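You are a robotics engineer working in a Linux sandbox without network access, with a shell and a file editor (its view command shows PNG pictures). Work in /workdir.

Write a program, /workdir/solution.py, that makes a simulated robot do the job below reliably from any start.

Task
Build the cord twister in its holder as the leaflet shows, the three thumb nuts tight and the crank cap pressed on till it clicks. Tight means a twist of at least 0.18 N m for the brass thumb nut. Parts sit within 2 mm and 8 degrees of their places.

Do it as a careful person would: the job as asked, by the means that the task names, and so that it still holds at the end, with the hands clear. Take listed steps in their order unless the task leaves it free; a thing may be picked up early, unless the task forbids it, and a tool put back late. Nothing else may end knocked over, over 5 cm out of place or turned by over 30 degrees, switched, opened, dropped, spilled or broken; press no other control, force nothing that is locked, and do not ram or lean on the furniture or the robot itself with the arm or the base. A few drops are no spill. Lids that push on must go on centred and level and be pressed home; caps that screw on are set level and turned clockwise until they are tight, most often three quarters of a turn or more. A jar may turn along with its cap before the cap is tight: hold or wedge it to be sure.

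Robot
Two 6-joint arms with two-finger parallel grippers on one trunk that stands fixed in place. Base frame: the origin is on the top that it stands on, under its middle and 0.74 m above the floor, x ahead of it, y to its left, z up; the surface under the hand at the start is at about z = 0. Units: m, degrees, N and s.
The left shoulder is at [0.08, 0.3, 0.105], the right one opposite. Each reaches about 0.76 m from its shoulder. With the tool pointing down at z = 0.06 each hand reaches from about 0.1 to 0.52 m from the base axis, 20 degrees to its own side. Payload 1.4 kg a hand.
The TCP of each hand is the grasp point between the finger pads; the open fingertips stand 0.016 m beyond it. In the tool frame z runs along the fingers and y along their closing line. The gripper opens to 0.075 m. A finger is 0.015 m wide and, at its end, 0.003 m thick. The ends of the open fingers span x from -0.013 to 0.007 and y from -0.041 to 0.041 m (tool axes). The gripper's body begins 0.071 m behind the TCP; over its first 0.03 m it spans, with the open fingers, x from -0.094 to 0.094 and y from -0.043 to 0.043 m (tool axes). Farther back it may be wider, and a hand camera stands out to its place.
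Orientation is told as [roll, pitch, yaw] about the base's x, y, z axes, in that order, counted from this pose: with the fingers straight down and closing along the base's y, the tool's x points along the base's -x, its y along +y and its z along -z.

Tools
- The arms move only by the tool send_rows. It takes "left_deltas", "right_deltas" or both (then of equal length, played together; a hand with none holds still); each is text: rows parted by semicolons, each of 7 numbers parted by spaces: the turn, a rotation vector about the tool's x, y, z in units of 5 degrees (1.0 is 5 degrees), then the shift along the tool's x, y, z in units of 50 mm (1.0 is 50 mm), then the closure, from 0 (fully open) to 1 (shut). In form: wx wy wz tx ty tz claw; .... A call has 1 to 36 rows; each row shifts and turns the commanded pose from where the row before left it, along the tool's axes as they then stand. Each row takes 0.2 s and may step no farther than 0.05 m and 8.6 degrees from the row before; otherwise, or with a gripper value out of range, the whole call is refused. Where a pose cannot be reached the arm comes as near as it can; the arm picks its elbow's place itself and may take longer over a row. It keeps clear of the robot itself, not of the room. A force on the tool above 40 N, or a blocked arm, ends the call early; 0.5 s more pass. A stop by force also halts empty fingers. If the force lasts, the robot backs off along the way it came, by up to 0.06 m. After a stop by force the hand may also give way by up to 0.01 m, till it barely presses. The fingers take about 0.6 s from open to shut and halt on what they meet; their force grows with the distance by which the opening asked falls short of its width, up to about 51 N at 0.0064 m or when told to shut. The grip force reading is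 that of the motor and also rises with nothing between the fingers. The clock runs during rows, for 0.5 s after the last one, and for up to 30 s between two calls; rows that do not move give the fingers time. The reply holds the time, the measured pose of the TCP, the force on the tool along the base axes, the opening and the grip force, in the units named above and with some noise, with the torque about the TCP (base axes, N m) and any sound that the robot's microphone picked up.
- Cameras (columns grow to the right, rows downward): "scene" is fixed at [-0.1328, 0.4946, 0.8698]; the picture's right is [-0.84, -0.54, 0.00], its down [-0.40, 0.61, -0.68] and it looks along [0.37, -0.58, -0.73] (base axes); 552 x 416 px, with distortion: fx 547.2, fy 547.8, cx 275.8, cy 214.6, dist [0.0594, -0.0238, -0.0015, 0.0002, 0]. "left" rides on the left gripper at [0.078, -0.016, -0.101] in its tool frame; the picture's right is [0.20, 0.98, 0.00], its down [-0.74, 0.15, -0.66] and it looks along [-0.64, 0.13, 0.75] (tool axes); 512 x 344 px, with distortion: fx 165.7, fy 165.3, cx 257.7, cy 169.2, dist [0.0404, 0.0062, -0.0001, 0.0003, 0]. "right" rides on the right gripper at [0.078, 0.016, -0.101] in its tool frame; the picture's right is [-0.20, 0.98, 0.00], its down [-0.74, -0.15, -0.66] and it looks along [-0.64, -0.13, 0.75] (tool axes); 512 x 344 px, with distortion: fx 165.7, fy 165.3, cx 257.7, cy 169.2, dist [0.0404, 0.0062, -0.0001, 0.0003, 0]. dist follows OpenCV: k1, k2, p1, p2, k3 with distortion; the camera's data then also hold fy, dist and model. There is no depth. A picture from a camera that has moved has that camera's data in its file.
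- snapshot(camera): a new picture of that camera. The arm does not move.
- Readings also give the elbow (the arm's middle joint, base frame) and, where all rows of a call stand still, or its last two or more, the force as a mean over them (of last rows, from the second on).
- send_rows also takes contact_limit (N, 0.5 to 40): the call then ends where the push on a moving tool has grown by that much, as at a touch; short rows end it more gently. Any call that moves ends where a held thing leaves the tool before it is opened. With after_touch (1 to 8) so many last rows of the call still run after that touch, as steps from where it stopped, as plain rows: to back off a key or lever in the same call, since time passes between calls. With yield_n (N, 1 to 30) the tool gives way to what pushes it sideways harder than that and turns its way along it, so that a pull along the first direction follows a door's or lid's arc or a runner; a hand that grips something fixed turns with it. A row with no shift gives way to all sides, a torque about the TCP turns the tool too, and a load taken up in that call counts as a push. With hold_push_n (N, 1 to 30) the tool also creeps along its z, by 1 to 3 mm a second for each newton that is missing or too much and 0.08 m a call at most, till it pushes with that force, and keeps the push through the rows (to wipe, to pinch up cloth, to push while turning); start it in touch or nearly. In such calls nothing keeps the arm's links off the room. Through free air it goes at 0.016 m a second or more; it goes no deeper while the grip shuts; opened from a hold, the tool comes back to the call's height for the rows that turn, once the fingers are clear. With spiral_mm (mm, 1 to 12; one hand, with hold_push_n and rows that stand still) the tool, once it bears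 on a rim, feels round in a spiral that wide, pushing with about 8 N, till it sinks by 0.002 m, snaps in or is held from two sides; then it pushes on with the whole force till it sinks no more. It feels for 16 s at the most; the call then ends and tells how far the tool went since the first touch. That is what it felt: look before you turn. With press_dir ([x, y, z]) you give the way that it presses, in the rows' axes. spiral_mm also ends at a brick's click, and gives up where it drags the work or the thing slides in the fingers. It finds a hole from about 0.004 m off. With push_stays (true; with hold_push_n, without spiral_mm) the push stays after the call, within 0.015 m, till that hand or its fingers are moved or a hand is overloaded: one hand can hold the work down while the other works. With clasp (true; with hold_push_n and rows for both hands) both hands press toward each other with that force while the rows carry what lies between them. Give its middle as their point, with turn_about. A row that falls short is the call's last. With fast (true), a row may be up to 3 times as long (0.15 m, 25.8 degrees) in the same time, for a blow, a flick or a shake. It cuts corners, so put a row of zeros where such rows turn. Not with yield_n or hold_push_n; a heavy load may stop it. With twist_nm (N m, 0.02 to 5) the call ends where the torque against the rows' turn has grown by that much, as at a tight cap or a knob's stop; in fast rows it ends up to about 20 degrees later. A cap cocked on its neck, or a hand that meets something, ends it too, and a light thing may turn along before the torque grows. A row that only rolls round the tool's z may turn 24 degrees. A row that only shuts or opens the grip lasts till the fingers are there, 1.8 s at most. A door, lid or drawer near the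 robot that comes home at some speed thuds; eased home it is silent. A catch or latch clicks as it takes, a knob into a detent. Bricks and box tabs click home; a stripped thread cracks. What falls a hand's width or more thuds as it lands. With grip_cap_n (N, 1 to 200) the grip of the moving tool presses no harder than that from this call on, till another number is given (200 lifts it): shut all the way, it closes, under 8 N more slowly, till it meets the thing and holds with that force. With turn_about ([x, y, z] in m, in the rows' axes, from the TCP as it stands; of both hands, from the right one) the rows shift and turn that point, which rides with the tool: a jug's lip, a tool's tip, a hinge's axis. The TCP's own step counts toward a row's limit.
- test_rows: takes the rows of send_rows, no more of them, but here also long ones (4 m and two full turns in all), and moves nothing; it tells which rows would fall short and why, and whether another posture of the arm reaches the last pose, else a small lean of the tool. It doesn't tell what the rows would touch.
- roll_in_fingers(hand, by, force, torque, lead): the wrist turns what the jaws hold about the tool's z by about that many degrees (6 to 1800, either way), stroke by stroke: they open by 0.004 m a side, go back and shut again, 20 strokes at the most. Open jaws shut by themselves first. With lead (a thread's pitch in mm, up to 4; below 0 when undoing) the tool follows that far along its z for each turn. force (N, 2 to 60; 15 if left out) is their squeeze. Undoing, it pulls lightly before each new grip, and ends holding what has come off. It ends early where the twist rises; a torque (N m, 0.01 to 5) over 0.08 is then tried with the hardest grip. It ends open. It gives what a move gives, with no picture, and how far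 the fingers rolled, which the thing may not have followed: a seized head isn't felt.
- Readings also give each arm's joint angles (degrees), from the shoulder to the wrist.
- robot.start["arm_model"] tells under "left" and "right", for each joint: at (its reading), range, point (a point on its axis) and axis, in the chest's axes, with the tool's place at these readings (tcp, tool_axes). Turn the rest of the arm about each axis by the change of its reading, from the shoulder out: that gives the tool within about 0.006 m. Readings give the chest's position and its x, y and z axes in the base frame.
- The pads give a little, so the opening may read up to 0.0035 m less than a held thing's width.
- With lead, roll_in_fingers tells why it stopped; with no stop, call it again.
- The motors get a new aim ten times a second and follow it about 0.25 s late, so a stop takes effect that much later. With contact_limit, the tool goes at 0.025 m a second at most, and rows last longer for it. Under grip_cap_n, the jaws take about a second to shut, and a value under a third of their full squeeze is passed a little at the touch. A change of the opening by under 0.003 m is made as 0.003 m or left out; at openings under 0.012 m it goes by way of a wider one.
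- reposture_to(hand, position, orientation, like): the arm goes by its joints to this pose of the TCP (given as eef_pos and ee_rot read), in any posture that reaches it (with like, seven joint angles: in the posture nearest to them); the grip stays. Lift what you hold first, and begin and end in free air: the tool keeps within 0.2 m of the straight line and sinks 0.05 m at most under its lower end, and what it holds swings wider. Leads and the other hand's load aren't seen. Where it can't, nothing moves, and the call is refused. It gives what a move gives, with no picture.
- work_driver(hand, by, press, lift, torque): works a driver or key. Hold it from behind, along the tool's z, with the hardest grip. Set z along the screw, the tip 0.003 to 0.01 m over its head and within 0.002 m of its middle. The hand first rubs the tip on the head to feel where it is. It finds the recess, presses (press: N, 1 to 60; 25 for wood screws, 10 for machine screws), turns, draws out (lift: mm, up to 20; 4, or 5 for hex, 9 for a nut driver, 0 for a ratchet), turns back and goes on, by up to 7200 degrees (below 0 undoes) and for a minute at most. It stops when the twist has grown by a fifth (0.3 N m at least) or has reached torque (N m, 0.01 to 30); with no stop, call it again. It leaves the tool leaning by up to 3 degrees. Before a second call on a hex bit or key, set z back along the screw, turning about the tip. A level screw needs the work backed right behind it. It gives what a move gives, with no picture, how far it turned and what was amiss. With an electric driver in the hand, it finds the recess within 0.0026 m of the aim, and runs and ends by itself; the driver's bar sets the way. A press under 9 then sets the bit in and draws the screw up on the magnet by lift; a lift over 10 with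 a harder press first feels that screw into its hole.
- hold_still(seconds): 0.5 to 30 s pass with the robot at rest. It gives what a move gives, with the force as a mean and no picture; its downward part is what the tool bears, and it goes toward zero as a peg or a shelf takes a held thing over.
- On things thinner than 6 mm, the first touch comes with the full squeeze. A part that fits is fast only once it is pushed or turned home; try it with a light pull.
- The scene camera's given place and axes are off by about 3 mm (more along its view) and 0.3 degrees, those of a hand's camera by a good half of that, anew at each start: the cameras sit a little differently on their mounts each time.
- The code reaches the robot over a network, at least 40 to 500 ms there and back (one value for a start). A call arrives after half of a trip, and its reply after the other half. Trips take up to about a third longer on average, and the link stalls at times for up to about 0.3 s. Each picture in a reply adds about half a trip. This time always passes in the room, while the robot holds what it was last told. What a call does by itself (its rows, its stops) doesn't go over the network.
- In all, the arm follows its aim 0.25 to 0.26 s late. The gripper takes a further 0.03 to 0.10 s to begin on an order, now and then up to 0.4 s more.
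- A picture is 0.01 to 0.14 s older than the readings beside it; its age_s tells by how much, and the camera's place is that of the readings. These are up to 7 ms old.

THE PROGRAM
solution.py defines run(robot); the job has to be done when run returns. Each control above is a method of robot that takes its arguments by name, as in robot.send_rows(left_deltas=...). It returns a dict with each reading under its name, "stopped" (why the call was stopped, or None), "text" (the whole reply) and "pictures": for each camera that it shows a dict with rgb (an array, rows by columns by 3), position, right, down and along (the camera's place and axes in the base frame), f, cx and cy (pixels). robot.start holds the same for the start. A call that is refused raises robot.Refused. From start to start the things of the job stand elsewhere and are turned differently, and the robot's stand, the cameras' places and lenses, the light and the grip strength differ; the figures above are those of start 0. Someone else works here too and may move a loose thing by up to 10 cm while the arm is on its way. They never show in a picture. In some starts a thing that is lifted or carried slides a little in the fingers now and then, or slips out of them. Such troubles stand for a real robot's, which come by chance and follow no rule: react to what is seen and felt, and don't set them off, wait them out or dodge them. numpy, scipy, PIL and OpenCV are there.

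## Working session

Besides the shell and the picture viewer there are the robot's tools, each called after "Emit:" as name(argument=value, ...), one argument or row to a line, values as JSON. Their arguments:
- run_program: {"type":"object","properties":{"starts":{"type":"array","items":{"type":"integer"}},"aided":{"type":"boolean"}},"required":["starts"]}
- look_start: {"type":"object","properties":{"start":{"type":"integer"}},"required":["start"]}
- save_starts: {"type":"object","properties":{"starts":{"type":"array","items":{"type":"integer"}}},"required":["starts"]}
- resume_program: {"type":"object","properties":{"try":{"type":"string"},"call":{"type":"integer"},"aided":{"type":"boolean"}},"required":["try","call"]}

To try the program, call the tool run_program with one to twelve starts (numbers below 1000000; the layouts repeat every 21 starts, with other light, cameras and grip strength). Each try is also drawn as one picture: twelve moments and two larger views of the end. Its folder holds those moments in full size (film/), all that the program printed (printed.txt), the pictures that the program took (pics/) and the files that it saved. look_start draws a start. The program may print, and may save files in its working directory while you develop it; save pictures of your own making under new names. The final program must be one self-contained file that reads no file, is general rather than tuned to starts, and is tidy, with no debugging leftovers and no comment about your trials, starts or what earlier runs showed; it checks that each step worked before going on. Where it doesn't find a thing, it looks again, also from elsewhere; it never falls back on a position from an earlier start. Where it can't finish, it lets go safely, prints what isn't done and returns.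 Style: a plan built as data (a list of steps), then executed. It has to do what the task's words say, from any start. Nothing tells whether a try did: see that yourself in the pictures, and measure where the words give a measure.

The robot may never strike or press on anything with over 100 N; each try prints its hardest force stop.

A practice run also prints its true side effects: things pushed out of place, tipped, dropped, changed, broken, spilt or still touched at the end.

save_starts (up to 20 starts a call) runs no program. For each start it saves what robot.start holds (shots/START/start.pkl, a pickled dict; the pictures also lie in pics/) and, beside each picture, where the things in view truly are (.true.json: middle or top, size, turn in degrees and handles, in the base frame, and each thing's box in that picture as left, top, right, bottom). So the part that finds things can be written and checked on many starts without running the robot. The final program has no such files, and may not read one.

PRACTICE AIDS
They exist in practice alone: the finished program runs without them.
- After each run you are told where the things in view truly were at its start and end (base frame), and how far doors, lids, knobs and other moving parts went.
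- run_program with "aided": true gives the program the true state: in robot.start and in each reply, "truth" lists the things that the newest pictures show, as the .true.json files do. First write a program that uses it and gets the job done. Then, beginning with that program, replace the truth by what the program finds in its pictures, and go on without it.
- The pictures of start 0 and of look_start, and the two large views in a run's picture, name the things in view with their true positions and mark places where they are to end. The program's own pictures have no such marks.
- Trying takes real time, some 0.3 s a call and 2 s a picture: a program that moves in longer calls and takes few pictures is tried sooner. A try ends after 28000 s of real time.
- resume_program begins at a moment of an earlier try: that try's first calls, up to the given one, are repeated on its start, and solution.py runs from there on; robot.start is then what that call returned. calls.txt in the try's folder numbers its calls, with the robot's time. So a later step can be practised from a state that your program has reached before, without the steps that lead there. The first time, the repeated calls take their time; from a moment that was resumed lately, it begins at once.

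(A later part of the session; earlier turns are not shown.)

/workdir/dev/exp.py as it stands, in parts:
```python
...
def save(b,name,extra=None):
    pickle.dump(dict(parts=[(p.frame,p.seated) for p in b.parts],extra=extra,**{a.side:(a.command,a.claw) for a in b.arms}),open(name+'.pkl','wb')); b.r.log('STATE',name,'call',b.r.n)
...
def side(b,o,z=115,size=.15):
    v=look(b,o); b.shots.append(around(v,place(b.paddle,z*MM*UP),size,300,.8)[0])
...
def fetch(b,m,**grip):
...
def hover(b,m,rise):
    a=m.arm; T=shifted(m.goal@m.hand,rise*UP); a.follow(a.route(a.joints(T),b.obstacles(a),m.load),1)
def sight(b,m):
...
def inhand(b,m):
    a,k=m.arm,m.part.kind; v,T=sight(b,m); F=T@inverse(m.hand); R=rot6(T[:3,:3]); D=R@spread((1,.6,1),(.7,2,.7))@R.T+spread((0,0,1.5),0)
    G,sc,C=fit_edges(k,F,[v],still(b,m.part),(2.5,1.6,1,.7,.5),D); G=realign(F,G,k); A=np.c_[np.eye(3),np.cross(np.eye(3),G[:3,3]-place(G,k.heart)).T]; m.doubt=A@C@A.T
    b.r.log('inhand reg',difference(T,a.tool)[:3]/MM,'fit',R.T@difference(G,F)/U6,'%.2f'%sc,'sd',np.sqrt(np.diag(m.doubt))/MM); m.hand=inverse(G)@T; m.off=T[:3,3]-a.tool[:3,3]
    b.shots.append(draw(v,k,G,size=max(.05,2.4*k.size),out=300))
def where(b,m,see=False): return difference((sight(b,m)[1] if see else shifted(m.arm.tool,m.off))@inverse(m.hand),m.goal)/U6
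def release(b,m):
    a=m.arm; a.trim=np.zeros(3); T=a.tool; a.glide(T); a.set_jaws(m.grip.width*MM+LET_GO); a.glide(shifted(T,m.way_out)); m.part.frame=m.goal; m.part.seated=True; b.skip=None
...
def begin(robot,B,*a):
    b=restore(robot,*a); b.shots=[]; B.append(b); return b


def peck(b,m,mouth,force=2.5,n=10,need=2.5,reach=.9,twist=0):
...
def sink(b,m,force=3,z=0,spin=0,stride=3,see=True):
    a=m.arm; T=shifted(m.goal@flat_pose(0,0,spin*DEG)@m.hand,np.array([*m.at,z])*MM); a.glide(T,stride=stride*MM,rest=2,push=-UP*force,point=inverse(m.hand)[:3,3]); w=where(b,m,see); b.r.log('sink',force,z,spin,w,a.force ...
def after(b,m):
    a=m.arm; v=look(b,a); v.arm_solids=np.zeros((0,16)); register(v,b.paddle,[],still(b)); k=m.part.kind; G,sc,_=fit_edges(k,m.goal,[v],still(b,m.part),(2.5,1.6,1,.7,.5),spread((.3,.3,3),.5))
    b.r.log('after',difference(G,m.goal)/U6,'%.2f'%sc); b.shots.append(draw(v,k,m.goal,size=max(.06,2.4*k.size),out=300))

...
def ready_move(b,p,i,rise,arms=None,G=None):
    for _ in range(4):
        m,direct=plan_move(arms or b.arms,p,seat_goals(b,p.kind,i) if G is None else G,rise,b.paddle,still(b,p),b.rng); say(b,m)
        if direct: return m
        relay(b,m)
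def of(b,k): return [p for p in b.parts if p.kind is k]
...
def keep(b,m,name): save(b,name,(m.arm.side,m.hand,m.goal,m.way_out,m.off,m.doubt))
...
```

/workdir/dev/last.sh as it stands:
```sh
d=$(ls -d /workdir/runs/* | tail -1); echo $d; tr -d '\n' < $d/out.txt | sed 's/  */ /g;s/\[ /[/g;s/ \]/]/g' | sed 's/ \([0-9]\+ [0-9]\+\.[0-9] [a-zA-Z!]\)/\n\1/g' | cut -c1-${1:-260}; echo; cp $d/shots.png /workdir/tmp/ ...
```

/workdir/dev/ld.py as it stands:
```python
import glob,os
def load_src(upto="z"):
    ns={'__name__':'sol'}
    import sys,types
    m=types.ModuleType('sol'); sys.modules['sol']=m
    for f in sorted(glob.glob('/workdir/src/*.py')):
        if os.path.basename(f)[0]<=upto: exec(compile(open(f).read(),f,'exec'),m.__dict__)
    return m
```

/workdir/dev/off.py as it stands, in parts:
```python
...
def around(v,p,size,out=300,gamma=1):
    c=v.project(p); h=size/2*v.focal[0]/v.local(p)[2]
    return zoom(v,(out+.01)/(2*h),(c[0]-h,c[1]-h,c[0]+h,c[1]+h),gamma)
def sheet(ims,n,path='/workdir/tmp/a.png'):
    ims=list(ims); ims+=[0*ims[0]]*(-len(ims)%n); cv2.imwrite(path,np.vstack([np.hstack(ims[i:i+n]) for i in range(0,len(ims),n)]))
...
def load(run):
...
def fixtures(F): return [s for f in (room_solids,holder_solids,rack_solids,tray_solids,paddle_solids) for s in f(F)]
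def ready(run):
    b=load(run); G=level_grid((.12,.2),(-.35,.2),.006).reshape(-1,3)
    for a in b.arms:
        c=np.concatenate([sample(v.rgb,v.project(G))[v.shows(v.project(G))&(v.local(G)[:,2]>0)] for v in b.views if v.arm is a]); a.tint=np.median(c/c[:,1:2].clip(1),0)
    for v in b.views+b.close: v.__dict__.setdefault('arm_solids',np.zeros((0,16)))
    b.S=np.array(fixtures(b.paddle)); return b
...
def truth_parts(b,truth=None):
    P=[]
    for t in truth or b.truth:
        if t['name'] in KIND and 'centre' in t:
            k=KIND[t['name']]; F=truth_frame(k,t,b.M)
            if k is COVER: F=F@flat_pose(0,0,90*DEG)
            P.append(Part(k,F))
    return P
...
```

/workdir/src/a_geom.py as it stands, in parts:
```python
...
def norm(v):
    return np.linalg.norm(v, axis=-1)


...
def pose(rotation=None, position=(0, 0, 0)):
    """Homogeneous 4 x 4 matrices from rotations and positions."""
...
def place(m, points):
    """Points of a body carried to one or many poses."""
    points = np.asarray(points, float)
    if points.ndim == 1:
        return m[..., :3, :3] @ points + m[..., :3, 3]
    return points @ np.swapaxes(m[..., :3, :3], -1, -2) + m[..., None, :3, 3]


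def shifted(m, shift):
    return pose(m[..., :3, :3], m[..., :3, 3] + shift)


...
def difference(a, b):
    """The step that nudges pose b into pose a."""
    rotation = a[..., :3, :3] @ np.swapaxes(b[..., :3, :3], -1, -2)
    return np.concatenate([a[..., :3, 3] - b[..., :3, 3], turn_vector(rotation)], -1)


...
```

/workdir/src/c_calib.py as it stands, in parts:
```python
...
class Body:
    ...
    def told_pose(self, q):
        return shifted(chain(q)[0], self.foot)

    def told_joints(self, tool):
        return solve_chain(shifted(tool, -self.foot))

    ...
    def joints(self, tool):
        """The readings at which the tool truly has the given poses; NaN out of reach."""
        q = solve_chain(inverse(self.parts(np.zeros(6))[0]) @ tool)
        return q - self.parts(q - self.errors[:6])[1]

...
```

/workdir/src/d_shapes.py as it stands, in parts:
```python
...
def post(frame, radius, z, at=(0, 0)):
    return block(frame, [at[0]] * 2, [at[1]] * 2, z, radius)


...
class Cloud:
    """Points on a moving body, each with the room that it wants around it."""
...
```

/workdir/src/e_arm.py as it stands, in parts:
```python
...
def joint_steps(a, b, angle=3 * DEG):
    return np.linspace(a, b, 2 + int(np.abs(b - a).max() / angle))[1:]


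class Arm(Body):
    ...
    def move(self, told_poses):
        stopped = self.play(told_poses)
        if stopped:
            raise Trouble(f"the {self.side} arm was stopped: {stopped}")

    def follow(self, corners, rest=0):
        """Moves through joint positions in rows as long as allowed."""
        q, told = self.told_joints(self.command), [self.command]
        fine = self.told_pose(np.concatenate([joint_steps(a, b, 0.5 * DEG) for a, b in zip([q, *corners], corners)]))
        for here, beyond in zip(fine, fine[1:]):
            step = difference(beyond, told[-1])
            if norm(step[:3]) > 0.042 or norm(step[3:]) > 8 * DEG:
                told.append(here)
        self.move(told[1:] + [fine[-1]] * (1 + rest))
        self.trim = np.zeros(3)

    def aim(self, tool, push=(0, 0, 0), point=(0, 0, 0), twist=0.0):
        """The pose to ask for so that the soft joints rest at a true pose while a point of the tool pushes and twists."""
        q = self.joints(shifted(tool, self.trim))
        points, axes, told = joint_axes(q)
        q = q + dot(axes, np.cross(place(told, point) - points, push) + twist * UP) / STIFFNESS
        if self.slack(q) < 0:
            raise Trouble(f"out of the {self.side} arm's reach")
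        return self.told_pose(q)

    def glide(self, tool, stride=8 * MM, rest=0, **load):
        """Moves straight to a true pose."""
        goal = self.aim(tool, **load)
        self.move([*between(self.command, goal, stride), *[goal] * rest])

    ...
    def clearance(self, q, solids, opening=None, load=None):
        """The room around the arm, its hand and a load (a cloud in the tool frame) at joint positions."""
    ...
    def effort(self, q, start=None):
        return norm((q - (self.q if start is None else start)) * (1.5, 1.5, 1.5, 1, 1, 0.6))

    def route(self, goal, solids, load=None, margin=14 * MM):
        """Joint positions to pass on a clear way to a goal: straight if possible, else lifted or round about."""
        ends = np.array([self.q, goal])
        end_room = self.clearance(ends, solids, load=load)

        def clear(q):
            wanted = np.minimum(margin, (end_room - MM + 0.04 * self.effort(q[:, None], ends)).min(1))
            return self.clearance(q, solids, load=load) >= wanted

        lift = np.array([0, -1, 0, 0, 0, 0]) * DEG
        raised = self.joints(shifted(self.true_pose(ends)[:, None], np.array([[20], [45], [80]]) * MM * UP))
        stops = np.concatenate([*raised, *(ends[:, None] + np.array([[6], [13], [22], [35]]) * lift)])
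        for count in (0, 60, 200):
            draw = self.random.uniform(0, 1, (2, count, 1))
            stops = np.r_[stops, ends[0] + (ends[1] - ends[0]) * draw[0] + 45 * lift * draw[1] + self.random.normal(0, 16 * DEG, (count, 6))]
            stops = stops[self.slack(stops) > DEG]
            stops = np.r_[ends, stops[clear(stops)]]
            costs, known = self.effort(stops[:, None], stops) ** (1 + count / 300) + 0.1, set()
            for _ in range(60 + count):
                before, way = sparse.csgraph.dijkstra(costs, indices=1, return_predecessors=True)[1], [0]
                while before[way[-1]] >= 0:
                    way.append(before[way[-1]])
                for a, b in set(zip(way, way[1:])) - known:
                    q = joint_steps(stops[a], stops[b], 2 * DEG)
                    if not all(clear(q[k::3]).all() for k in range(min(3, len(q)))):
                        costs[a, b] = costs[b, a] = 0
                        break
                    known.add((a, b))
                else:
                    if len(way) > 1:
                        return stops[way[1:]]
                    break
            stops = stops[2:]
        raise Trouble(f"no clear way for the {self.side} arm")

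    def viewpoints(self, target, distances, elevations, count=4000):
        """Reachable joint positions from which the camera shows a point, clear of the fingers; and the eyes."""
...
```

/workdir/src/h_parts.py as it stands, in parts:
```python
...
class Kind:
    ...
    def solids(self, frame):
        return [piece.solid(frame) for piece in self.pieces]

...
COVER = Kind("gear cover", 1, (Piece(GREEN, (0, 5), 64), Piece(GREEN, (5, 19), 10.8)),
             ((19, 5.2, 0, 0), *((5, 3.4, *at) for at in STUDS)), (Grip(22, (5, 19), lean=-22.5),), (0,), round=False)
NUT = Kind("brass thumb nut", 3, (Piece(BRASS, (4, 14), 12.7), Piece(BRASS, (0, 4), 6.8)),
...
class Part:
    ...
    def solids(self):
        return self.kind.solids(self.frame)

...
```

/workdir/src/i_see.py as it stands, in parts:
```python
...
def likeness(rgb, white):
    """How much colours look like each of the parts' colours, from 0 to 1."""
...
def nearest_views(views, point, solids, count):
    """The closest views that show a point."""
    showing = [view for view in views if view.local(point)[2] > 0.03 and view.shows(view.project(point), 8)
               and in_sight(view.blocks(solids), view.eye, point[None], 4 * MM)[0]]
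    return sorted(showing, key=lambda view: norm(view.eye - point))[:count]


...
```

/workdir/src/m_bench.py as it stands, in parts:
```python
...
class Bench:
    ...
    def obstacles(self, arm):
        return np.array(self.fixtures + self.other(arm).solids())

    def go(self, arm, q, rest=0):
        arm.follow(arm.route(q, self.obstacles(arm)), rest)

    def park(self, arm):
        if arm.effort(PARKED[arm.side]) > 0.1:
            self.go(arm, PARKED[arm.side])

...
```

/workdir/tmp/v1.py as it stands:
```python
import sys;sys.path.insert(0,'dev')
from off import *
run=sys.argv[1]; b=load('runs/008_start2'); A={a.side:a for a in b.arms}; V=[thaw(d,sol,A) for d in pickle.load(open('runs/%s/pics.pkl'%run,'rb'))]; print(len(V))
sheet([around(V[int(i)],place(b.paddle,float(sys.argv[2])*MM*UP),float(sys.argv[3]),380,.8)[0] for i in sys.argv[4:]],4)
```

Emit:
resume_program(
  try="019_start2",
  call=339,
  aided=true,
)

```text
start 2: the program ran to its end; ended at 533 s after 10 calls; force stops 0; side effects: tw cover is still touched; picture: runs/021_start2/film.png
truly, at the start (base frame, m): brass bush middle [0.32, 0.146, 0.012], turned -113.0 degrees; pinion spindle middle [0.448, 0.11, 0.018], turned 29.0 degrees; spacer middle [0.476, -0.025, 0.014], turned -23.0 degrees; brass bush middle [0.199, 0.054, 0.008], turned -68.0 degrees; pinion spindle middle [0.152, 0.237, 0.014], turned -67.0 degrees; spacer middle [0.313, -0.284, 0.022], turned 8.0 degrees; brass bush middle [0.099, 0.155, 0.008], turned 28.0 degrees; pinion spindle middle [0.187, 0.14, 0.01], turned -103.0 degrees; spacer middle [0.176, -0.072, 0.014], turned -165.0 degrees; drive gear middle [0.506, 0.25, 0.04], turned -95.0 degrees; gear cover middle [0.443, -0.25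, 0.018], turned -90.0 degrees; twister crank middle [0.504, -0.114, 0.02], turned 99.0 degrees; brass thumb nut middle [0.121, -0.048, 0.007], turned -10.0 degrees; brass thumb nut middle [0.172, -0.198, 0.007], turned -43.0 degrees; brass thumb nut middle [0.307, -0.161, 0.009], turned 93.0 degrees; crank cap middle [0.329, -0.235, 0.015], turned 168.0 degrees
truly, at the end (base frame, m): pinion spindle middle [0.329, -0.087, 0.059], turned 155.0 degrees; brass bush middle [0.329, -0.087, 0.059], turned 48.0 degrees; spacer middle [0.295, -0.056, 0.073], turned 166.0 degrees; gear cover middle [0.347, -0.057, 0.152], turned -90.0 degrees; twister crank middle [0.504, -0.114, 0.02], turned 99.0 degrees; brass thumb nut middle [0.121, -0.048, 0.007], turned -10.0 degrees; brass thumb nut middle [0.172, -0.198, 0.007], turned -43.0 degrees; twister paddle middle [0.316, -0.055, 0.078], turned -90.0 degrees; spindle board middle [0.374, 0.13, 0.022], turned -89.0 degrees; black thumb nut middle [0.268, 0.326, 0.015], turned -90.0 degrees; die bridge middle [0.368, 0.382, 0.022], turned 0.0 degrees; cover board middle [0.371, -0.25, 0.01], turned -90.0 degrees; black thumb nut middle [0.338, 0.326, 0.015], turned -90.0 degrees; bridge board middle [0.368, 0.355, 0.009], turned -90.0 degrees; twister leaflet middle [0.634, -0.023, 0.133], turned -90.0 degrees; braiding die middle [0.424, 0.326, 0.02], turned -90.0 degrees
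truly, parts that move: flat box lid flap turns from 90 (shut) to 0 (open) degrees: 0 at the start, 0 to 0 on the way, 0 at the end; flat box left lid wing turns from 90 (shut) to 0 (open) degrees: 0 at the start, 0 to 0 on the way, 0 at the end
Traceback (most recent call last):
  File "/workdir/dev/exp.py", line 57, in run
    try: f(robot,B)
         ~^^^^^^^^^
  File "solution.py", line 7, in run
    fetch(b,m); hover(b,m,58*MM); inhand(b,m); log(where(b,m)); b.skip=None; b.fixtures.append(post(b.paddle,72,(60,170))); b.look_at(o,place(b.paddle,120*MM*UP),(.16,.2),(0,8)); b.fixtures.pop(); side(b,o,115,.11); keep(b,m,'s4b'); m.at=np.zeros(2); a.trim=-m.off
                                                                                                                            ~~~~~~~~~^^^^^^^^^^^^^^^^^^^^^^^^^^^^^^^^^^^^^^^^^^^^
  File "/workdir/src/m_bench.py", line 51, in look_at
    raise Trouble("no place to look from")
sol.Trouble: no place to look from
```

```bash
cd /workdir; sh dev/last.sh
```

```text
/workdir/runs/021_start2

0 0.0 MOVE gear cover right 0.5 grip 22 [7.27 0. 22.55] leans 22 22 camx -0.4 [338. -56. 87.]
2 523.5 refit gear cover [0.26 1.95 -0.6 0.07 -0.1 0.27] 0.68
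7 528.6 grip [0.69 -0.4 0.06 -0.34 -0.39 -0.58] open 20.7 53.9 after [0.41 -0.07 -0.22 -0.05 -0.3 -0.27]
10 532.8 inhand reg [1. -0.38 1.01] fit [-0.27 0.25 0.23 -0.05 0.09 0.64] 0.68 sd [0.13 0.09 0.16] 10 532.8 [-0.45 -1.18 56.29 -0.32 0.8 -0.34]
```

View /workdir/tmp/a.png

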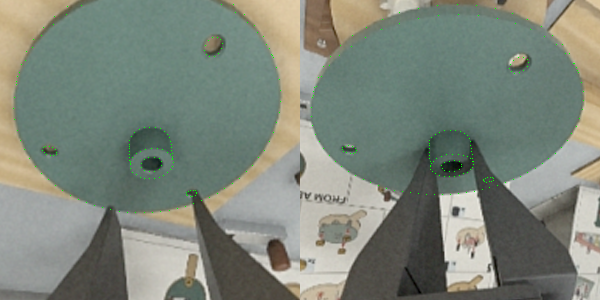

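```bash
cd /workdir; sed -i 's/lean=-22.5/lean=-7.5/' src/h_parts.py; cat >> dev/exp.py <<'E'
def tr(b,*names): b.r.log('truth',[(t['name'][-5:],[round(x*1000) for x in t['centre']],t['yaw'],t['tilt']) for t in b.r.truth if t['name'] in names])
E
cat > solution.py <<'E'
import sys;sys.path.insert(0,'/workdir/dev')
from exp import *
@main
def run(robot,B):
    b=begin(robot,B,'008_start2','019_start2/s4.pkl'); log=b.r.log; o=b.arms[1]
    b.fixtures+=[post(b.paddle,70,(60,170))]; q,e=o.viewpoints(place(b.paddle,120*MM*UP),(.16,.24),(0,12),20000); ok=o.clearance(q,b.obstacles(o))>20*MM; q=q[ok][norm(e[ok]-b.paddle[:3,3]).argmin()]; b.fixtures.pop()
    b.go(o,q,2); side(b,o,100,.12); tr(b,'drive gear','pinion spindle'); b.park=lambda a:None
    m=ready_move(b,of(b,COVER)[0],0,58*MM,b.arms[:1]); a=m.arm
    fetch(b,m); hover(b,m,58*MM); inhand(b,m); side(b,o,115,.12); keep(b,m,'s4b'); m.at=np.zeros(2); a.trim=-m.off
    tr(b,'drive gear','gear cover')
    for z in (52,52,50,48,46,44,42,39,36,32,28,24,21,18,15):
        a.glide(shifted(m.goal@m.hand,z*MM*UP),stride=2*MM,rest=1); w=where(b,m,True); a.trim=a.trim-.5*w[:3]*(1,1,0)*MM; log('z',z,w,a.force)
        if z in(48,44,39,32,24,18,15): side(b,o,115,.12); tr(b,'drive gear','gear cover')
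        if w[2]-z>5: break
E
```

```text
(no output)
```

Emit:
resume_program(
  try="019_start2",
  call=339,
  aided=true,
)

```text
start 2: the program ran to its end; ended at 549 s after 28 calls; force stops 0; side effects: tw cover is still touched; picture: runs/022_start2/film.png
truly, at the start (base frame, m): brass bush middle [0.32, 0.146, 0.012], turned -113.0 degrees; pinion spindle middle [0.448, 0.11, 0.018], turned 29.0 degrees; spacer middle [0.476, -0.025, 0.014], turned -23.0 degrees; brass bush middle [0.199, 0.054, 0.008], turned -68.0 degrees; pinion spindle middle [0.152, 0.237, 0.014], turned -67.0 degrees; spacer middle [0.313, -0.284, 0.022], turned 8.0 degrees; brass bush middle [0.099, 0.155, 0.008], turned 28.0 degrees; pinion spindle middle [0.187, 0.14, 0.01], turned -103.0 degrees; spacer middle [0.176, -0.072, 0.014], turned -165.0 degrees; drive gear middle [0.506, 0.25, 0.04], turned -95.0 degrees; gear cover middle [0.443, -0.25, 0.018], turned -90.0 degrees; twister crank middle [0.504, -0.114, 0.02], turned 99.0 degrees; brass thumb nut middle [0.121, -0.048, 0.007], turned -10.0 degrees; brass thumb nut middle [0.172, -0.198, 0.007], turned -43.0 degrees; brass thumb nut middle [0.307, -0.161, 0.009], turned 93.0 degrees; crank cap middle [0.329, -0.235, 0.015], turned 168.0 degrees
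truly, at the end (base frame, m): brass bush middle [0.329, -0.023, 0.059], turned -90.0 degrees; pinion spindle middle [0.329, -0.087, 0.059], turned 155.0 degrees; spacer middle [0.373, -0.009, 0.073], turned 4.0 degrees; pinion spindle middle [0.329, -0.023, 0.059], turned 103.0 degrees; spacer middle [0.373, -0.1, 0.073], turned 15.0 degrees; pinion spindle middle [0.384, -0.054, 0.059], turned -40.0 degrees; spacer middle [0.295, -0.056, 0.073], turned 166.0 degrees; drive gear middle [0.353, -0.046, 0.096], turned -127.0 degrees; gear cover middle [0.35, -0.053, 0.144], turned -89.0 degrees; twister crank middle [0.504, -0.114, 0.02], turned 99.0 degrees; brass thumb nut middle [0.121, -0.048, 0.007], turned -10.0 degrees; brass thumb nut middle [0.172, -0.198, 0.007], turned -43.0 degrees; twister paddle middle [0.316, -0.055, 0.078], turned -90.0 degrees; spindle board middle [0.374, 0.13, 0.022], turned -89.0 degrees; cover board middle [0.37, -0.25, 0.01], turned -90.0 degrees; twister leaflet middle [0.634, -0.023, 0.133], turned -90.0 degrees
truly, parts that move: flat box lid flap turns from 90 (shut) to 0 (open) degrees: 0 at the start, 0 to 0 on the way, 0 at the end; flat box left lid wing turns from 90 (shut) to 0 (open) degrees: 0 at the start, 0 to 0 on the way, 0 at the end
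```

```bash
cd /workdir; sh dev/last.sh
```

```text
/workdir/runs/022_start2

2 526.1 truth [('indle', [329, -87, 59], 155.0, 0), ('indle', [329, -23, 59], 102.0, 0), ('indle', [384, -54, 59], -38.0, 0), (' gear', [352, -47, 97], -128.0, 16)]
2 526.1 MOVE gear cover right 0.9 grip 22 [4.92 0. 23.35] leans 14 14 camx -0.3 [338. -56. 87.]
4 530.0 refit gear cover [0.16 2.11 -0.45 0.08 -0.1 0.08] 0.70
8 534.4 grip [0.39 0.35 -0.16 -0.37 -0.26 0.21] open 20.7 53.6 after [0.28 0.18 -0.36 0.05 -0.31 0.09]
11 538.5 inhand reg [1.02 -0.59 1.05] fit [-0.27 0.18 0.08 0.4 0.18 1.38] 0.69 sd [0.11 0.09 0.16]
12 538.5 STATE s4b call 12
12 538.5 truth [(' gear', [352, -47, 97], -128.0, 16), ('cover', [348, -55, 152], -90.0, 1)]
14 540.5 z 52 [1. 0.7 49.89 -0.22 0.34 -0.4] [1.9 1.2 1.8]
16 541.8 z 52 [0.75 0.5 49.89 -0.21 0.34 -0.39] [0.7 1.4 0.]
18 543.2 z 50 [1.07 0.69 49.57 -0.01 0.13 -0.4] [1.7 1.7 0.8]
20 544.6 z 48 [1.15 0.65 49.18 0.39 -0.47 -0.26] [2.4 1.2 1.3]
21 544.6 truth [(' gear', [352, -47, 97], -128.0, 17), ('cover', [348, -55, 145], -89.0, 1)]
23 546.2 z 46 [1.96 1.17 48.79 0.64 -0.81 -0.25] [1.8 1.6 1.2]
25 547.6 z 44 [2.34 1.57 48.16 1.03 -1.42 -0.23] [1.5 1.1 2.3]
26 547.6 truth [(' gear', [353, -46, 96], -127.0, 18), ('cover', [349, -54, 144], -89.0, 2)]
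28 549.1 z 42 [2.96 1.99 47.78 1.23 -1.64 -0.2] [1.6 1.4 4.]
```

View /workdir/tmp/a.png

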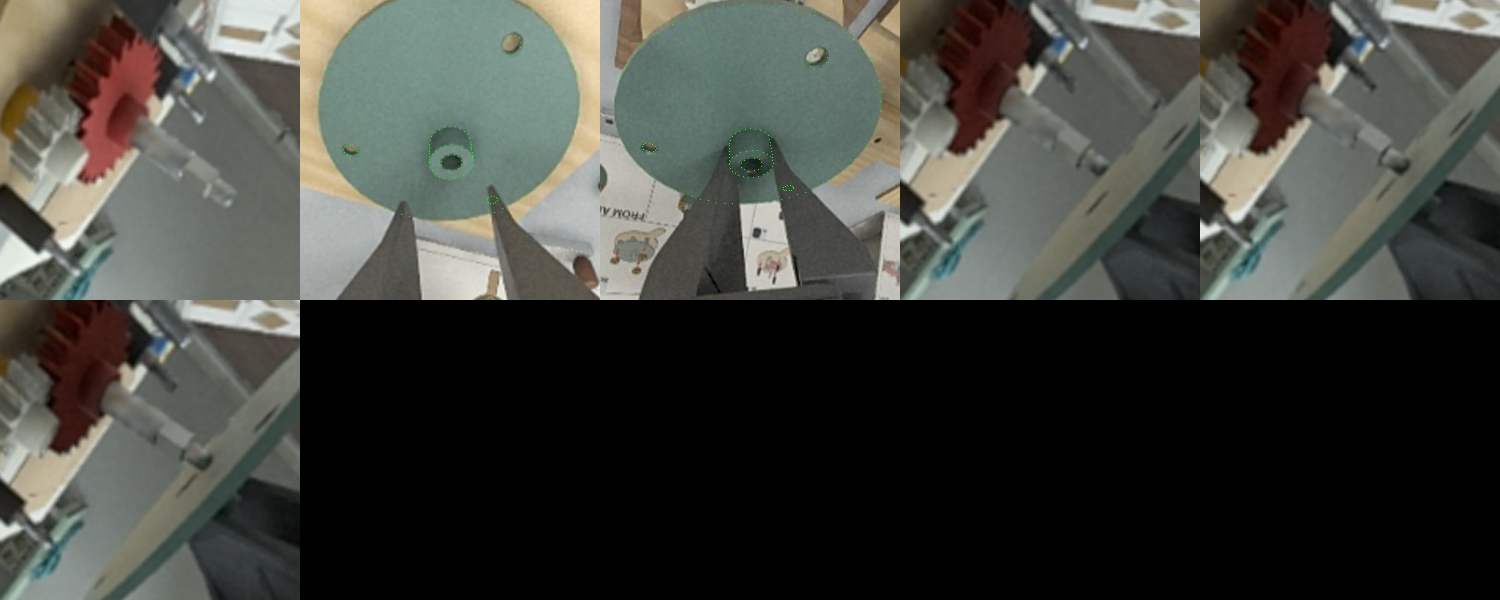

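```bash
cd /workdir; sed -i 's/,380,.8)/,300,.8)/; s/\]\],4)/]],5)/' tmp/v1.py; python tmp/v1.py 019_start2 85 .13 1 2 3 4 5 7 8 10 11 13; python - <<'E'
import sys;sys.path.insert(0,'/workdir/dev')
from off import *
b=load('/workdir/runs/008_start2'); A={a.side:a for a in b.arms}; C=pickle.load(open('/workdir/runs/019_start2/cmds.pkl','rb'))
S=np.array(DRIVE.solids(b.paddle@pose(position=(0,0,.051))))
print([(i,s[0],round(A[s].clearance(q,S,.02)[0]*1000,1),f[:3].round().tolist()) for i,(s,qc,q,f,o,st) in enumerate(C[:47]) if A[s].clearance(q,S,.02)[0]<.015])
E
```

```text
37
[(11, 'l', np.float64(14.8), [1.0, -1.0, 3.0]), (12, 'l', np.float64(14.7), [2.0, -0.0, 1.0]), (13, 'l', np.float64(14.8), [1.0, -0.0, 0.0]), (25, 'r', np.float64(10.0), [4.0, 2.0, 5.0]), (26, 'r', np.float64(10.3), [0.0, 0.0, -1.0]), (27, 'r', np.float64(10.2), [-1.0, 0.0, -0.0]), (40, 'r', np.float64(7.5), [2.0, 2.0, 6.0]), (41, 'r', np.float64(8.4), [-0.0, -1.0, -1.0]), (42, 'r', np.float64(7.9), [1.0, 1.0, 0.0])]
```

View /workdir/tmp/a.png

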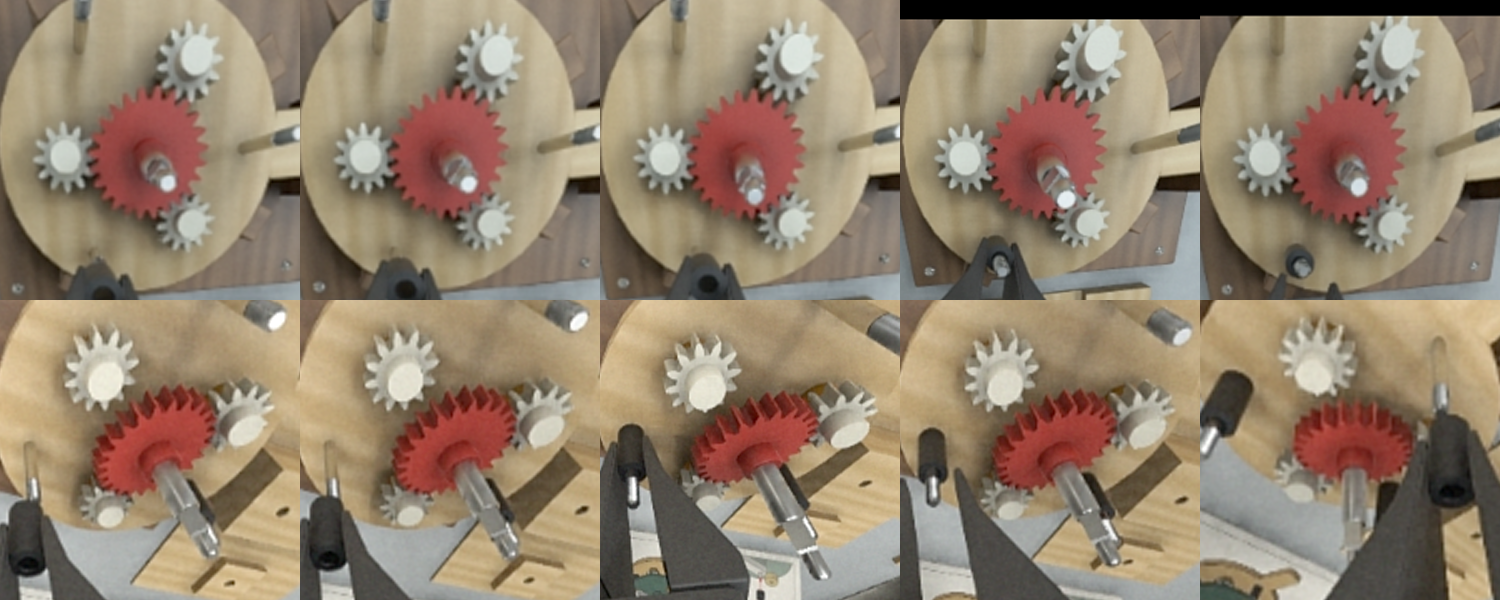

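```bash
cd /workdir; python - <<'E'
s=open('src/e_arm.py').read()
i=s.index('    def follow('); j=s.index('    def aim(')
s=s[:i]+'''    def follow(self, corners, solids=None, load=None, rest=0):
        """Moves through joint positions, the slower the nearer things are, since the arm cuts corners."""
        told = [self.command]
        for a, b in zip([self.told_joints(self.command), *corners], corners):
            q = joint_steps(a, b, 0.25 * DEG)
            room = np.full(len(q), Cloud.FAR) if solids is None else np.repeat(self.clearance(q[::8], solids, load=load), 8)
            paces = np.maximum(ndimage.minimum_filter1d(room, 33) / Cloud.FAR, 0.55) ** 2
            fine = self.told_pose(q)
            for here, beyond, pace in zip(fine, fine[1:], paces):
                step = difference(beyond, told[-1])
                if norm(step[:3]) > 0.042 * pace or norm(step[3:]) > 8 * DEG * math.sqrt(pace):
                    told.append(here)
            told.append(fine[-1])
        self.move(told[1:] + told[-1:] * rest)
        self.trim = np.zeros(3)

    def travel(self, goal, solids, load=None, rest=0):
        self.follow(self.route(goal, solids, load), solids, load, rest)

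'''+s[j:]
s=s.replace("def route(self, goal, solids, load=None, margin=14 * MM):","def route(self, goal, solids, load=None):")
s=s.replace("for count in (0, 60, 200):","for count, margin in ((0, 26 * MM), (50, 22 * MM), (50, 14 * MM), (200, 9 * MM)):")
s=s.replace("(end_room - MM + 0.04 * self.effort(q[:, None], ends))","(end_room - MM + 2.5 * margin * self.effort(q[:, None], ends))")
s=s.replace("""        stops = np.concatenate([*raised, *(ends[:, None] + np.array([[6], [13], [22], [35]]) * lift)])
""","""        lifted = np.concatenate([*raised, *(ends[:, None] + np.array([[6], [13], [22], [35]]) * lift)])
""").replace("stops = np.r_[stops, ends[0]","stops = np.r_[lifted, ends[0]").replace("            stops = stops[2:]\n","").replace("range(60 + count)","range(30 + count)")
open('src/e_arm.py','w').write(s)
s=open('src/m_bench.py').read()
s=s.replace("arm.follow(arm.route(q, self.obstacles(arm)), rest)","arm.travel(q, self.obstacles(arm), rest=rest)")
open('src/m_bench.py','w').write(s)
s=open('dev/exp.py').read()
s=s.replace("a.follow(a.route(a.joints(T),b.obstacles(a),m.load),1)","a.travel(a.joints(T),b.obstacles(a),m.load,1)")
open('dev/exp.py','w').write(s)
E
cat > solution.py <<'E'
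import sys;sys.path.insert(0,'/workdir/dev')
from exp import *
@main
def run(robot,B):
    b=begin(robot,B,'008_start2','018_start2/s3.pkl'); log=b.r.log
    for i,j in enumerate((0,1,2)):
        p=of(b,SPACER)[j]; m=ready_move(b,p,i,57*MM); a=m.arm
        fetch(b,m); hover(b,m,57*MM); inhand(b,m); tr(b,'drive gear')
        if peck(b,m,47,n=14): sink(b,m,2,0,stride=5)
        else: return
        release(b,m); after(b,m)
    b.park(a); save(b,'s4'); b.shots=[]
    o=b.arms[1]; b.fixtures+=[post(b.paddle,70,(60,170))]; q,e=o.viewpoints(place(b.paddle,120*MM*UP),(.16,.24),(0,12),20000); ok=o.clearance(q,b.obstacles(o))>20*MM; q=q[ok][norm(e[ok]-b.paddle[:3,3]).argmin()]; b.fixtures.pop()
    b.go(o,q,2); side(b,o,100,.12); tr(b,'drive gear'); b.park=lambda a:None
    m=ready_move(b,of(b,COVER)[0],0,58*MM,b.arms[:1]); a=m.arm
    fetch(b,m); hover(b,m,58*MM); inhand(b,m); side(b,o,115,.12); keep(b,m,'s4b'); m.at=np.zeros(2); a.trim=-m.off
    tr(b,'drive gear','gear cover')
    for z in (52,52,48,44,40,36,32,28,24,21,18,15):
        a.glide(shifted(m.goal@m.hand,z*MM*UP),stride=2*MM,rest=1); w=where(b,m,True); a.trim=a.trim-.5*w[:3]*(1,1,0)*MM; log('z',z,w,a.force)
        if z in(44,36,24,18,15): side(b,o,115,.12); tr(b,'drive gear','gear cover')
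        if w[2]-z>5: break
E
```

```text
(no output)
```

Emit:
resume_program(
  try="018_start2",
  call=276,
  aided=true,
)

```text
start 2: the program ran to its end; ended at 555 s after 88 calls; force stops 0; side effects: tw cover is still touched; picture: runs/023_start2/film.png
truly, at the start (base frame, m): brass bush middle [0.32, 0.146, 0.012], turned -113.0 degrees; pinion spindle middle [0.448, 0.11, 0.018], turned 29.0 degrees; spacer middle [0.476, -0.025, 0.014], turned -23.0 degrees; brass bush middle [0.199, 0.054, 0.008], turned -68.0 degrees; pinion spindle middle [0.152, 0.237, 0.014], turned -67.0 degrees; spacer middle [0.313, -0.284, 0.022], turned 8.0 degrees; brass bush middle [0.099, 0.155, 0.008], turned 28.0 degrees; pinion spindle middle [0.187, 0.14, 0.01], turned -103.0 degrees; spacer middle [0.176, -0.072, 0.014], turned -165.0 degrees; drive gear middle [0.506, 0.25, 0.04], turned -95.0 degrees; gear cover middle [0.443, -0.25, 0.018], turned -90.0 degrees; twister crank middle [0.504, -0.114, 0.02], turned 99.0 degrees; brass thumb nut middle [0.121, -0.048, 0.007], turned -10.0 degrees; brass thumb nut middle [0.172, -0.198, 0.007], turned -43.0 degrees; brass thumb nut middle [0.307, -0.161, 0.009], turned 93.0 degrees; crank cap middle [0.329, -0.235, 0.015], turned 168.0 degrees
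truly, at the end (base frame, m): brass bush middle [0.329, -0.023, 0.059], turned -90.0 degrees; pinion spindle middle [0.329, -0.087, 0.059], turned 154.0 degrees; spacer middle [0.373, -0.01, 0.073], turned -20.0 degrees; pinion spindle middle [0.329, -0.023, 0.059], turned 102.0 degrees; spacer middle [0.373, -0.1, 0.073], turned 15.0 degrees; pinion spindle middle [0.384, -0.055, 0.059], turned -41.0 degrees; spacer middle [0.295, -0.055, 0.073], turned 165.0 degrees; drive gear middle [0.353, -0.046, 0.096], turned -128.0 degrees; gear cover middle [0.35, -0.053, 0.143], turned -89.0 degrees; twister crank middle [0.504, -0.114, 0.02], turned 99.0 degrees; brass thumb nut middle [0.121, -0.048, 0.007], turned -10.0 degrees; brass thumb nut middle [0.172, -0.198, 0.007], turned -43.0 degrees; brass thumb nut middle [0.307, -0.161, 0.009], turned 93.0 degrees; twister paddle middle [0.316, -0.055, 0.078], turned -90.0 degrees; spindle board middle [0.374, 0.13, 0.022], turned -89.0 degrees; cover board middle [0.37, -0.25, 0.01], turned -90.0 degrees
truly, parts that move: flat box lid flap turns from 90 (shut) to 0 (open) degrees: 0 at the start, 0 to 0 on the way, 0 at the end; flat box left lid wing turns from 90 (shut) to 0 (open) degrees: 0 at the start, 0 to 0 on the way, 0 at the end; flat box lid turns from 90 (shut) to 0 (open) degrees: 0 at the start, 0 to 0 on the way, 0 at the end
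```

```bash
cd /workdir; sh dev/last.sh | grep -v 'refit\|grip \[\|hover\|after'
```

```text
/workdir/runs/023_start2

0 0.0 MOVE spacer left 0.0 grip 14 [-5.61 -0. 27.55] leans 22 22 camx 0.4 [367.08 -12.89 59.]
10 455.7 inhand reg [1.58 1.49 -0.01] fit [0.38 -0.03 0.72 -0.01 -0.66 -0.01] 0.34 sd [0.61 0.84 1.67]
10 455.7 truth [(' gear', [350, -49, 98], -129.0, 13)]
14 459.5 peck 0 [0.02 -0.02 0.02] [-0.83 1.4 -4.67 0.92 -0.23 -0.16] [1. 0.3 1.1]
16 462.6 sink 2 0 0 [-0.3 1.25 -0.58 0.85 -0.41 -0.15] [1.7 -0.2 2.9] -0.01
20 466.5 MOVE spacer right -0.1 grip 14 [2.78 -0. 26.15] leans 7 7 camx -0.1 [360.8 -102.74 59.]
31 483.5 inhand reg [0.36 0.07 0.3] fit [-0.4 0.03 -0.4 -0.03 -0.64 0.] 0.88 sd [0.77 0.54 0.91]
31 483.5 truth [(' gear', [352, -47, 97], -129.0, 16)]
35 487.4 peck 0 [0.12 0.2 -0.02] [-0.4 0.11 -4.78 -0.25 0.26 -0.39] [-1. -1.4 1.8]
37 490.6 sink 2 0 0 [-0.55 -0.39 0.4 -0.36 0.46 -0.4] [3.3 2.1 6.1] 0.02
41 494.2 MOVE spacer right -0.1 grip 14 [2.78 -0. 26.15] leans 7 7 camx -0.1 [286.13 -52.37 59.]
52 509.4 inhand reg [-0.13 0.71 0.62] fit [-0.48 -0.05 -0.05 -0.05 -0.75 0.01] 0.45 sd [0.64 0.71 0.97]
52 509.4 truth [(' gear', [352, -47, 97], -128.0, 16)]
56 513.3 peck 0 [0.03 0.11 0.01] [-0.46 -0.36 -3.7 0.08 0.44 0.06] [0. 0.3 0.9]
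58 516.4 sink 2 0 0 [-0.78 -0.98 1.01 0.26 0.36 0.12] [1.7 1.2 4.9] 0.0
63 525.1 STATE s4 call 63
65 531.7 truth [(' gear', [352, -47, 97], -128.0, 16)]
65 531.7 MOVE gear cover right 0.9 grip 22 [4.92 0. 23.35] leans 14 14 camx -0.3 [338. -56. 87.]
76 546.4 inhand reg [1.31 -0.62 0.79] fit [-0.84 0.2 0.16 0.14 0.06 1.01] 0.68 sd [0.12 0.09 0.17]
77 546.4 STATE s4b call 77
77 546.4 truth [(' gear', [352, -47, 97], -128.0, 16), ('cover', [349, -56, 155], -90.0, 1)]
79 548.4 z 52 [0.98 -0.1 49.66 -0.08 0.41 -0.41] [1.4 0.5 1.7]
81 549.6 z 52 [0.93 -0.25 49.63 -0. 0.33 -0.32] [1.9 1.2 1.3]
83 551.2 z 48 [1.76 0.62 48.9 0.42 -0.38 -0.33] [1.5 -1.1 -1.3]
85 552.9 z 44 [2.31 1.34 48.19 0.93 -1.26 -0.21] [1.8 1.5 4.]
86 552.9 truth [(' gear', [352, -46, 96], -128.0, 18), ('cover', [349, -54, 144], -89.0, 2)]
88 554.6 z 40 [3.81 2.4 47.16 1.4 -1.81 -0.29] [1.1 0.5 4.2]
```

View /workdir/tmp/a.png

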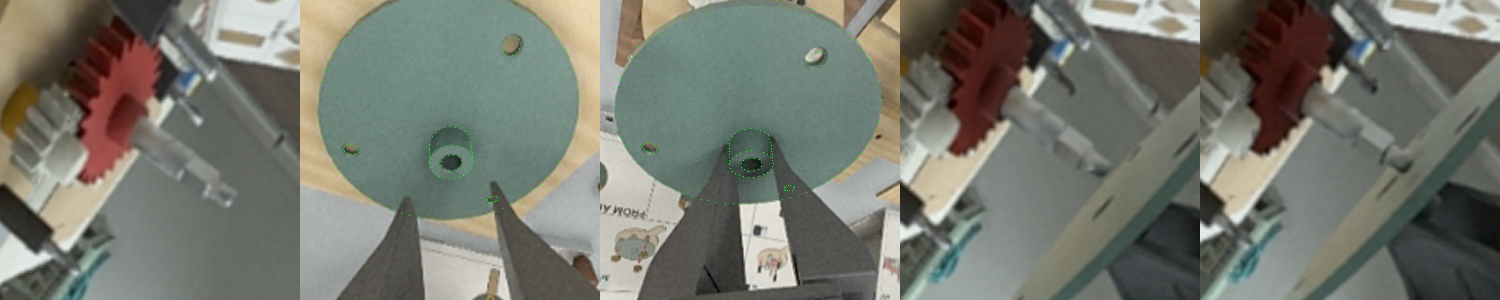

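```bash
cd /workdir; cat > solution.py <<'E'
import sys;sys.path.insert(0,'/workdir/dev')
from exp import *
@main
def run(robot,B):
    b=begin(robot,B,'008_start2','018_start2/s3.pkl'); log=b.r.log
    for k in range(3):
        b.r.snapshot(camera='scene'); tr(b,'drive gear','pinion spindle'); b.r.hold_still(seconds=3)
E
```

```text
(no output)
```

Emit:
resume_program(
  try="018_start2",
  call=276,
  aided=true,
)

```text
start 2: the program ran to its end; ended at 452 s after 6 calls; force stops 0; side effects: none; picture: runs/024_start2/film.png
truly, at the start (base frame, m): brass bush middle [0.32, 0.146, 0.012], turned -113.0 degrees; pinion spindle middle [0.448, 0.11, 0.018], turned 29.0 degrees; spacer middle [0.476, -0.025, 0.014], turned -23.0 degrees; brass bush middle [0.199, 0.054, 0.008], turned -68.0 degrees; pinion spindle middle [0.152, 0.237, 0.014], turned -67.0 degrees; spacer middle [0.313, -0.284, 0.022], turned 8.0 degrees; brass bush middle [0.099, 0.155, 0.008], turned 28.0 degrees; pinion spindle middle [0.187, 0.14, 0.01], turned -103.0 degrees; spacer middle [0.176, -0.072, 0.014], turned -165.0 degrees; drive gear middle [0.506, 0.25, 0.04], turned -95.0 degrees; gear cover middle [0.443, -0.25, 0.018], turned -90.0 degrees; twister crank middle [0.504, -0.114, 0.02], turned 99.0 degrees; brass thumb nut middle [0.121, -0.048, 0.007], turned -10.0 degrees; brass thumb nut middle [0.172, -0.198, 0.007], turned -43.0 degrees; brass thumb nut middle [0.307, -0.161, 0.009], turned 93.0 degrees; crank cap middle [0.329, -0.235, 0.015], turned 168.0 degrees
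truly, at the end (base frame, m): pinion spindle middle [0.329, -0.087, 0.059], turned 154.0 degrees; spacer middle [0.476, -0.025, 0.014], turned -23.0 degrees; pinion spindle middle [0.329, -0.023, 0.059], turned 95.0 degrees; spacer middle [0.313, -0.284, 0.022], turned 8.0 degrees; pinion spindle middle [0.384, -0.055, 0.059], turned -31.0 degrees; spacer middle [0.176, -0.072, 0.014], turned -165.0 degrees; drive gear middle [0.35, -0.049, 0.098], turned -129.0 degrees; gear cover middle [0.443, -0.25, 0.018], turned -90.0 degrees; twister crank middle [0.504, -0.114, 0.02], turned 99.0 degrees; brass thumb nut middle [0.121, -0.048, 0.007], turned -10.0 degrees; brass thumb nut middle [0.172, -0.198, 0.007], turned -43.0 degrees; brass thumb nut middle [0.307, -0.161, 0.009], turned 93.0 degrees; crank cap middle [0.329, -0.235, 0.015], turned 168.0 degrees; flat box lid flap middle [0.29, -0.464, 0.002], turned to 0.0 degrees (shut 90.0, open 0.0); black thumb nut middle [0.268, 0.326, 0.015], turned -90.0 degrees; flat box left lid wing middle [0.186, -0.549, 0.002], turned to 0.0 degrees (shut 90.0, open 0.0)
truly, parts that move: flat box lid flap turns from 90 (shut) to 0 (open) degrees: 0 at the start, 0 to 0 on the way, 0 at the end; flat box left lid wing turns from 90 (shut) to 0 (open) degrees: 0 at the start, 0 to 0 on the way, 0 at the end
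```

```bash
cd /workdir; sh dev/last.sh; tail -4 runs/018_start2/calls.txt; sed -n 274,279p runs/024_start2/calls.txt
```

```text
/workdir/runs/024_start2

1 0.0 truth [('indle', [329, -87, 59], 154.0, 0), ('indle', [329, -23, 59], 95.0, 0), ('indle', [384, -55, 59], -31.0, 0), (' gear', [350, -49, 98], -129.0, 13)]
3 444.6 truth [('indle', [329, -87, 59], 154.0, 0), ('indle', [329, -23, 59], 95.0, 0), ('indle', [384, -55, 59], -31.0, 0), (' gear', [350, -49, 98], -129.0, 13)]
5 448.4 truth [('indle', [329, -87, 59], 154.0, 0), ('indle', [329, -23, 59], 95.0, 0), ('indle', [384, -55, 59], -31.0, 0), (' gear', [350, -49, 98], -129.0, 13)]

273 434.9 s send_rows
274 436.5 s send_rows
275 436.6 s snapshot
276 440.5 s send_rows
274 436.5 s send_rows
275 436.6 s snapshot
276 440.5 s send_rows
277 440.9 s snapshot
278 444.6 s hold_still
279 444.7 s snapshot
```

```bash
cd /workdir; cat > tmp/v3.py <<'E'
import sys;sys.path.insert(0,'dev')
from off import *
ims=[];L=[]
for run in ('008_start3','008_start9','007_start4','008_start13','007_start6'):
    b=ready('runs/'+run)
    for p in [p for p in truth_parts(b) if p.kind is PINION][:2]:
        v=nearest_views(b.views+b.close,p.heart,b.S,1)[0]; im,_=around(v,p.heart,.07,150); ims.append(im)
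        l=likeness(im[...,::-1].astype(np.float32),v.white); L.append((255*l[...,[CREAM,CREAM,CREAM]]).astype(np.uint8))
sheet(ims+L,10)
E
python tmp/v3.py
```

```text
(no output)
```

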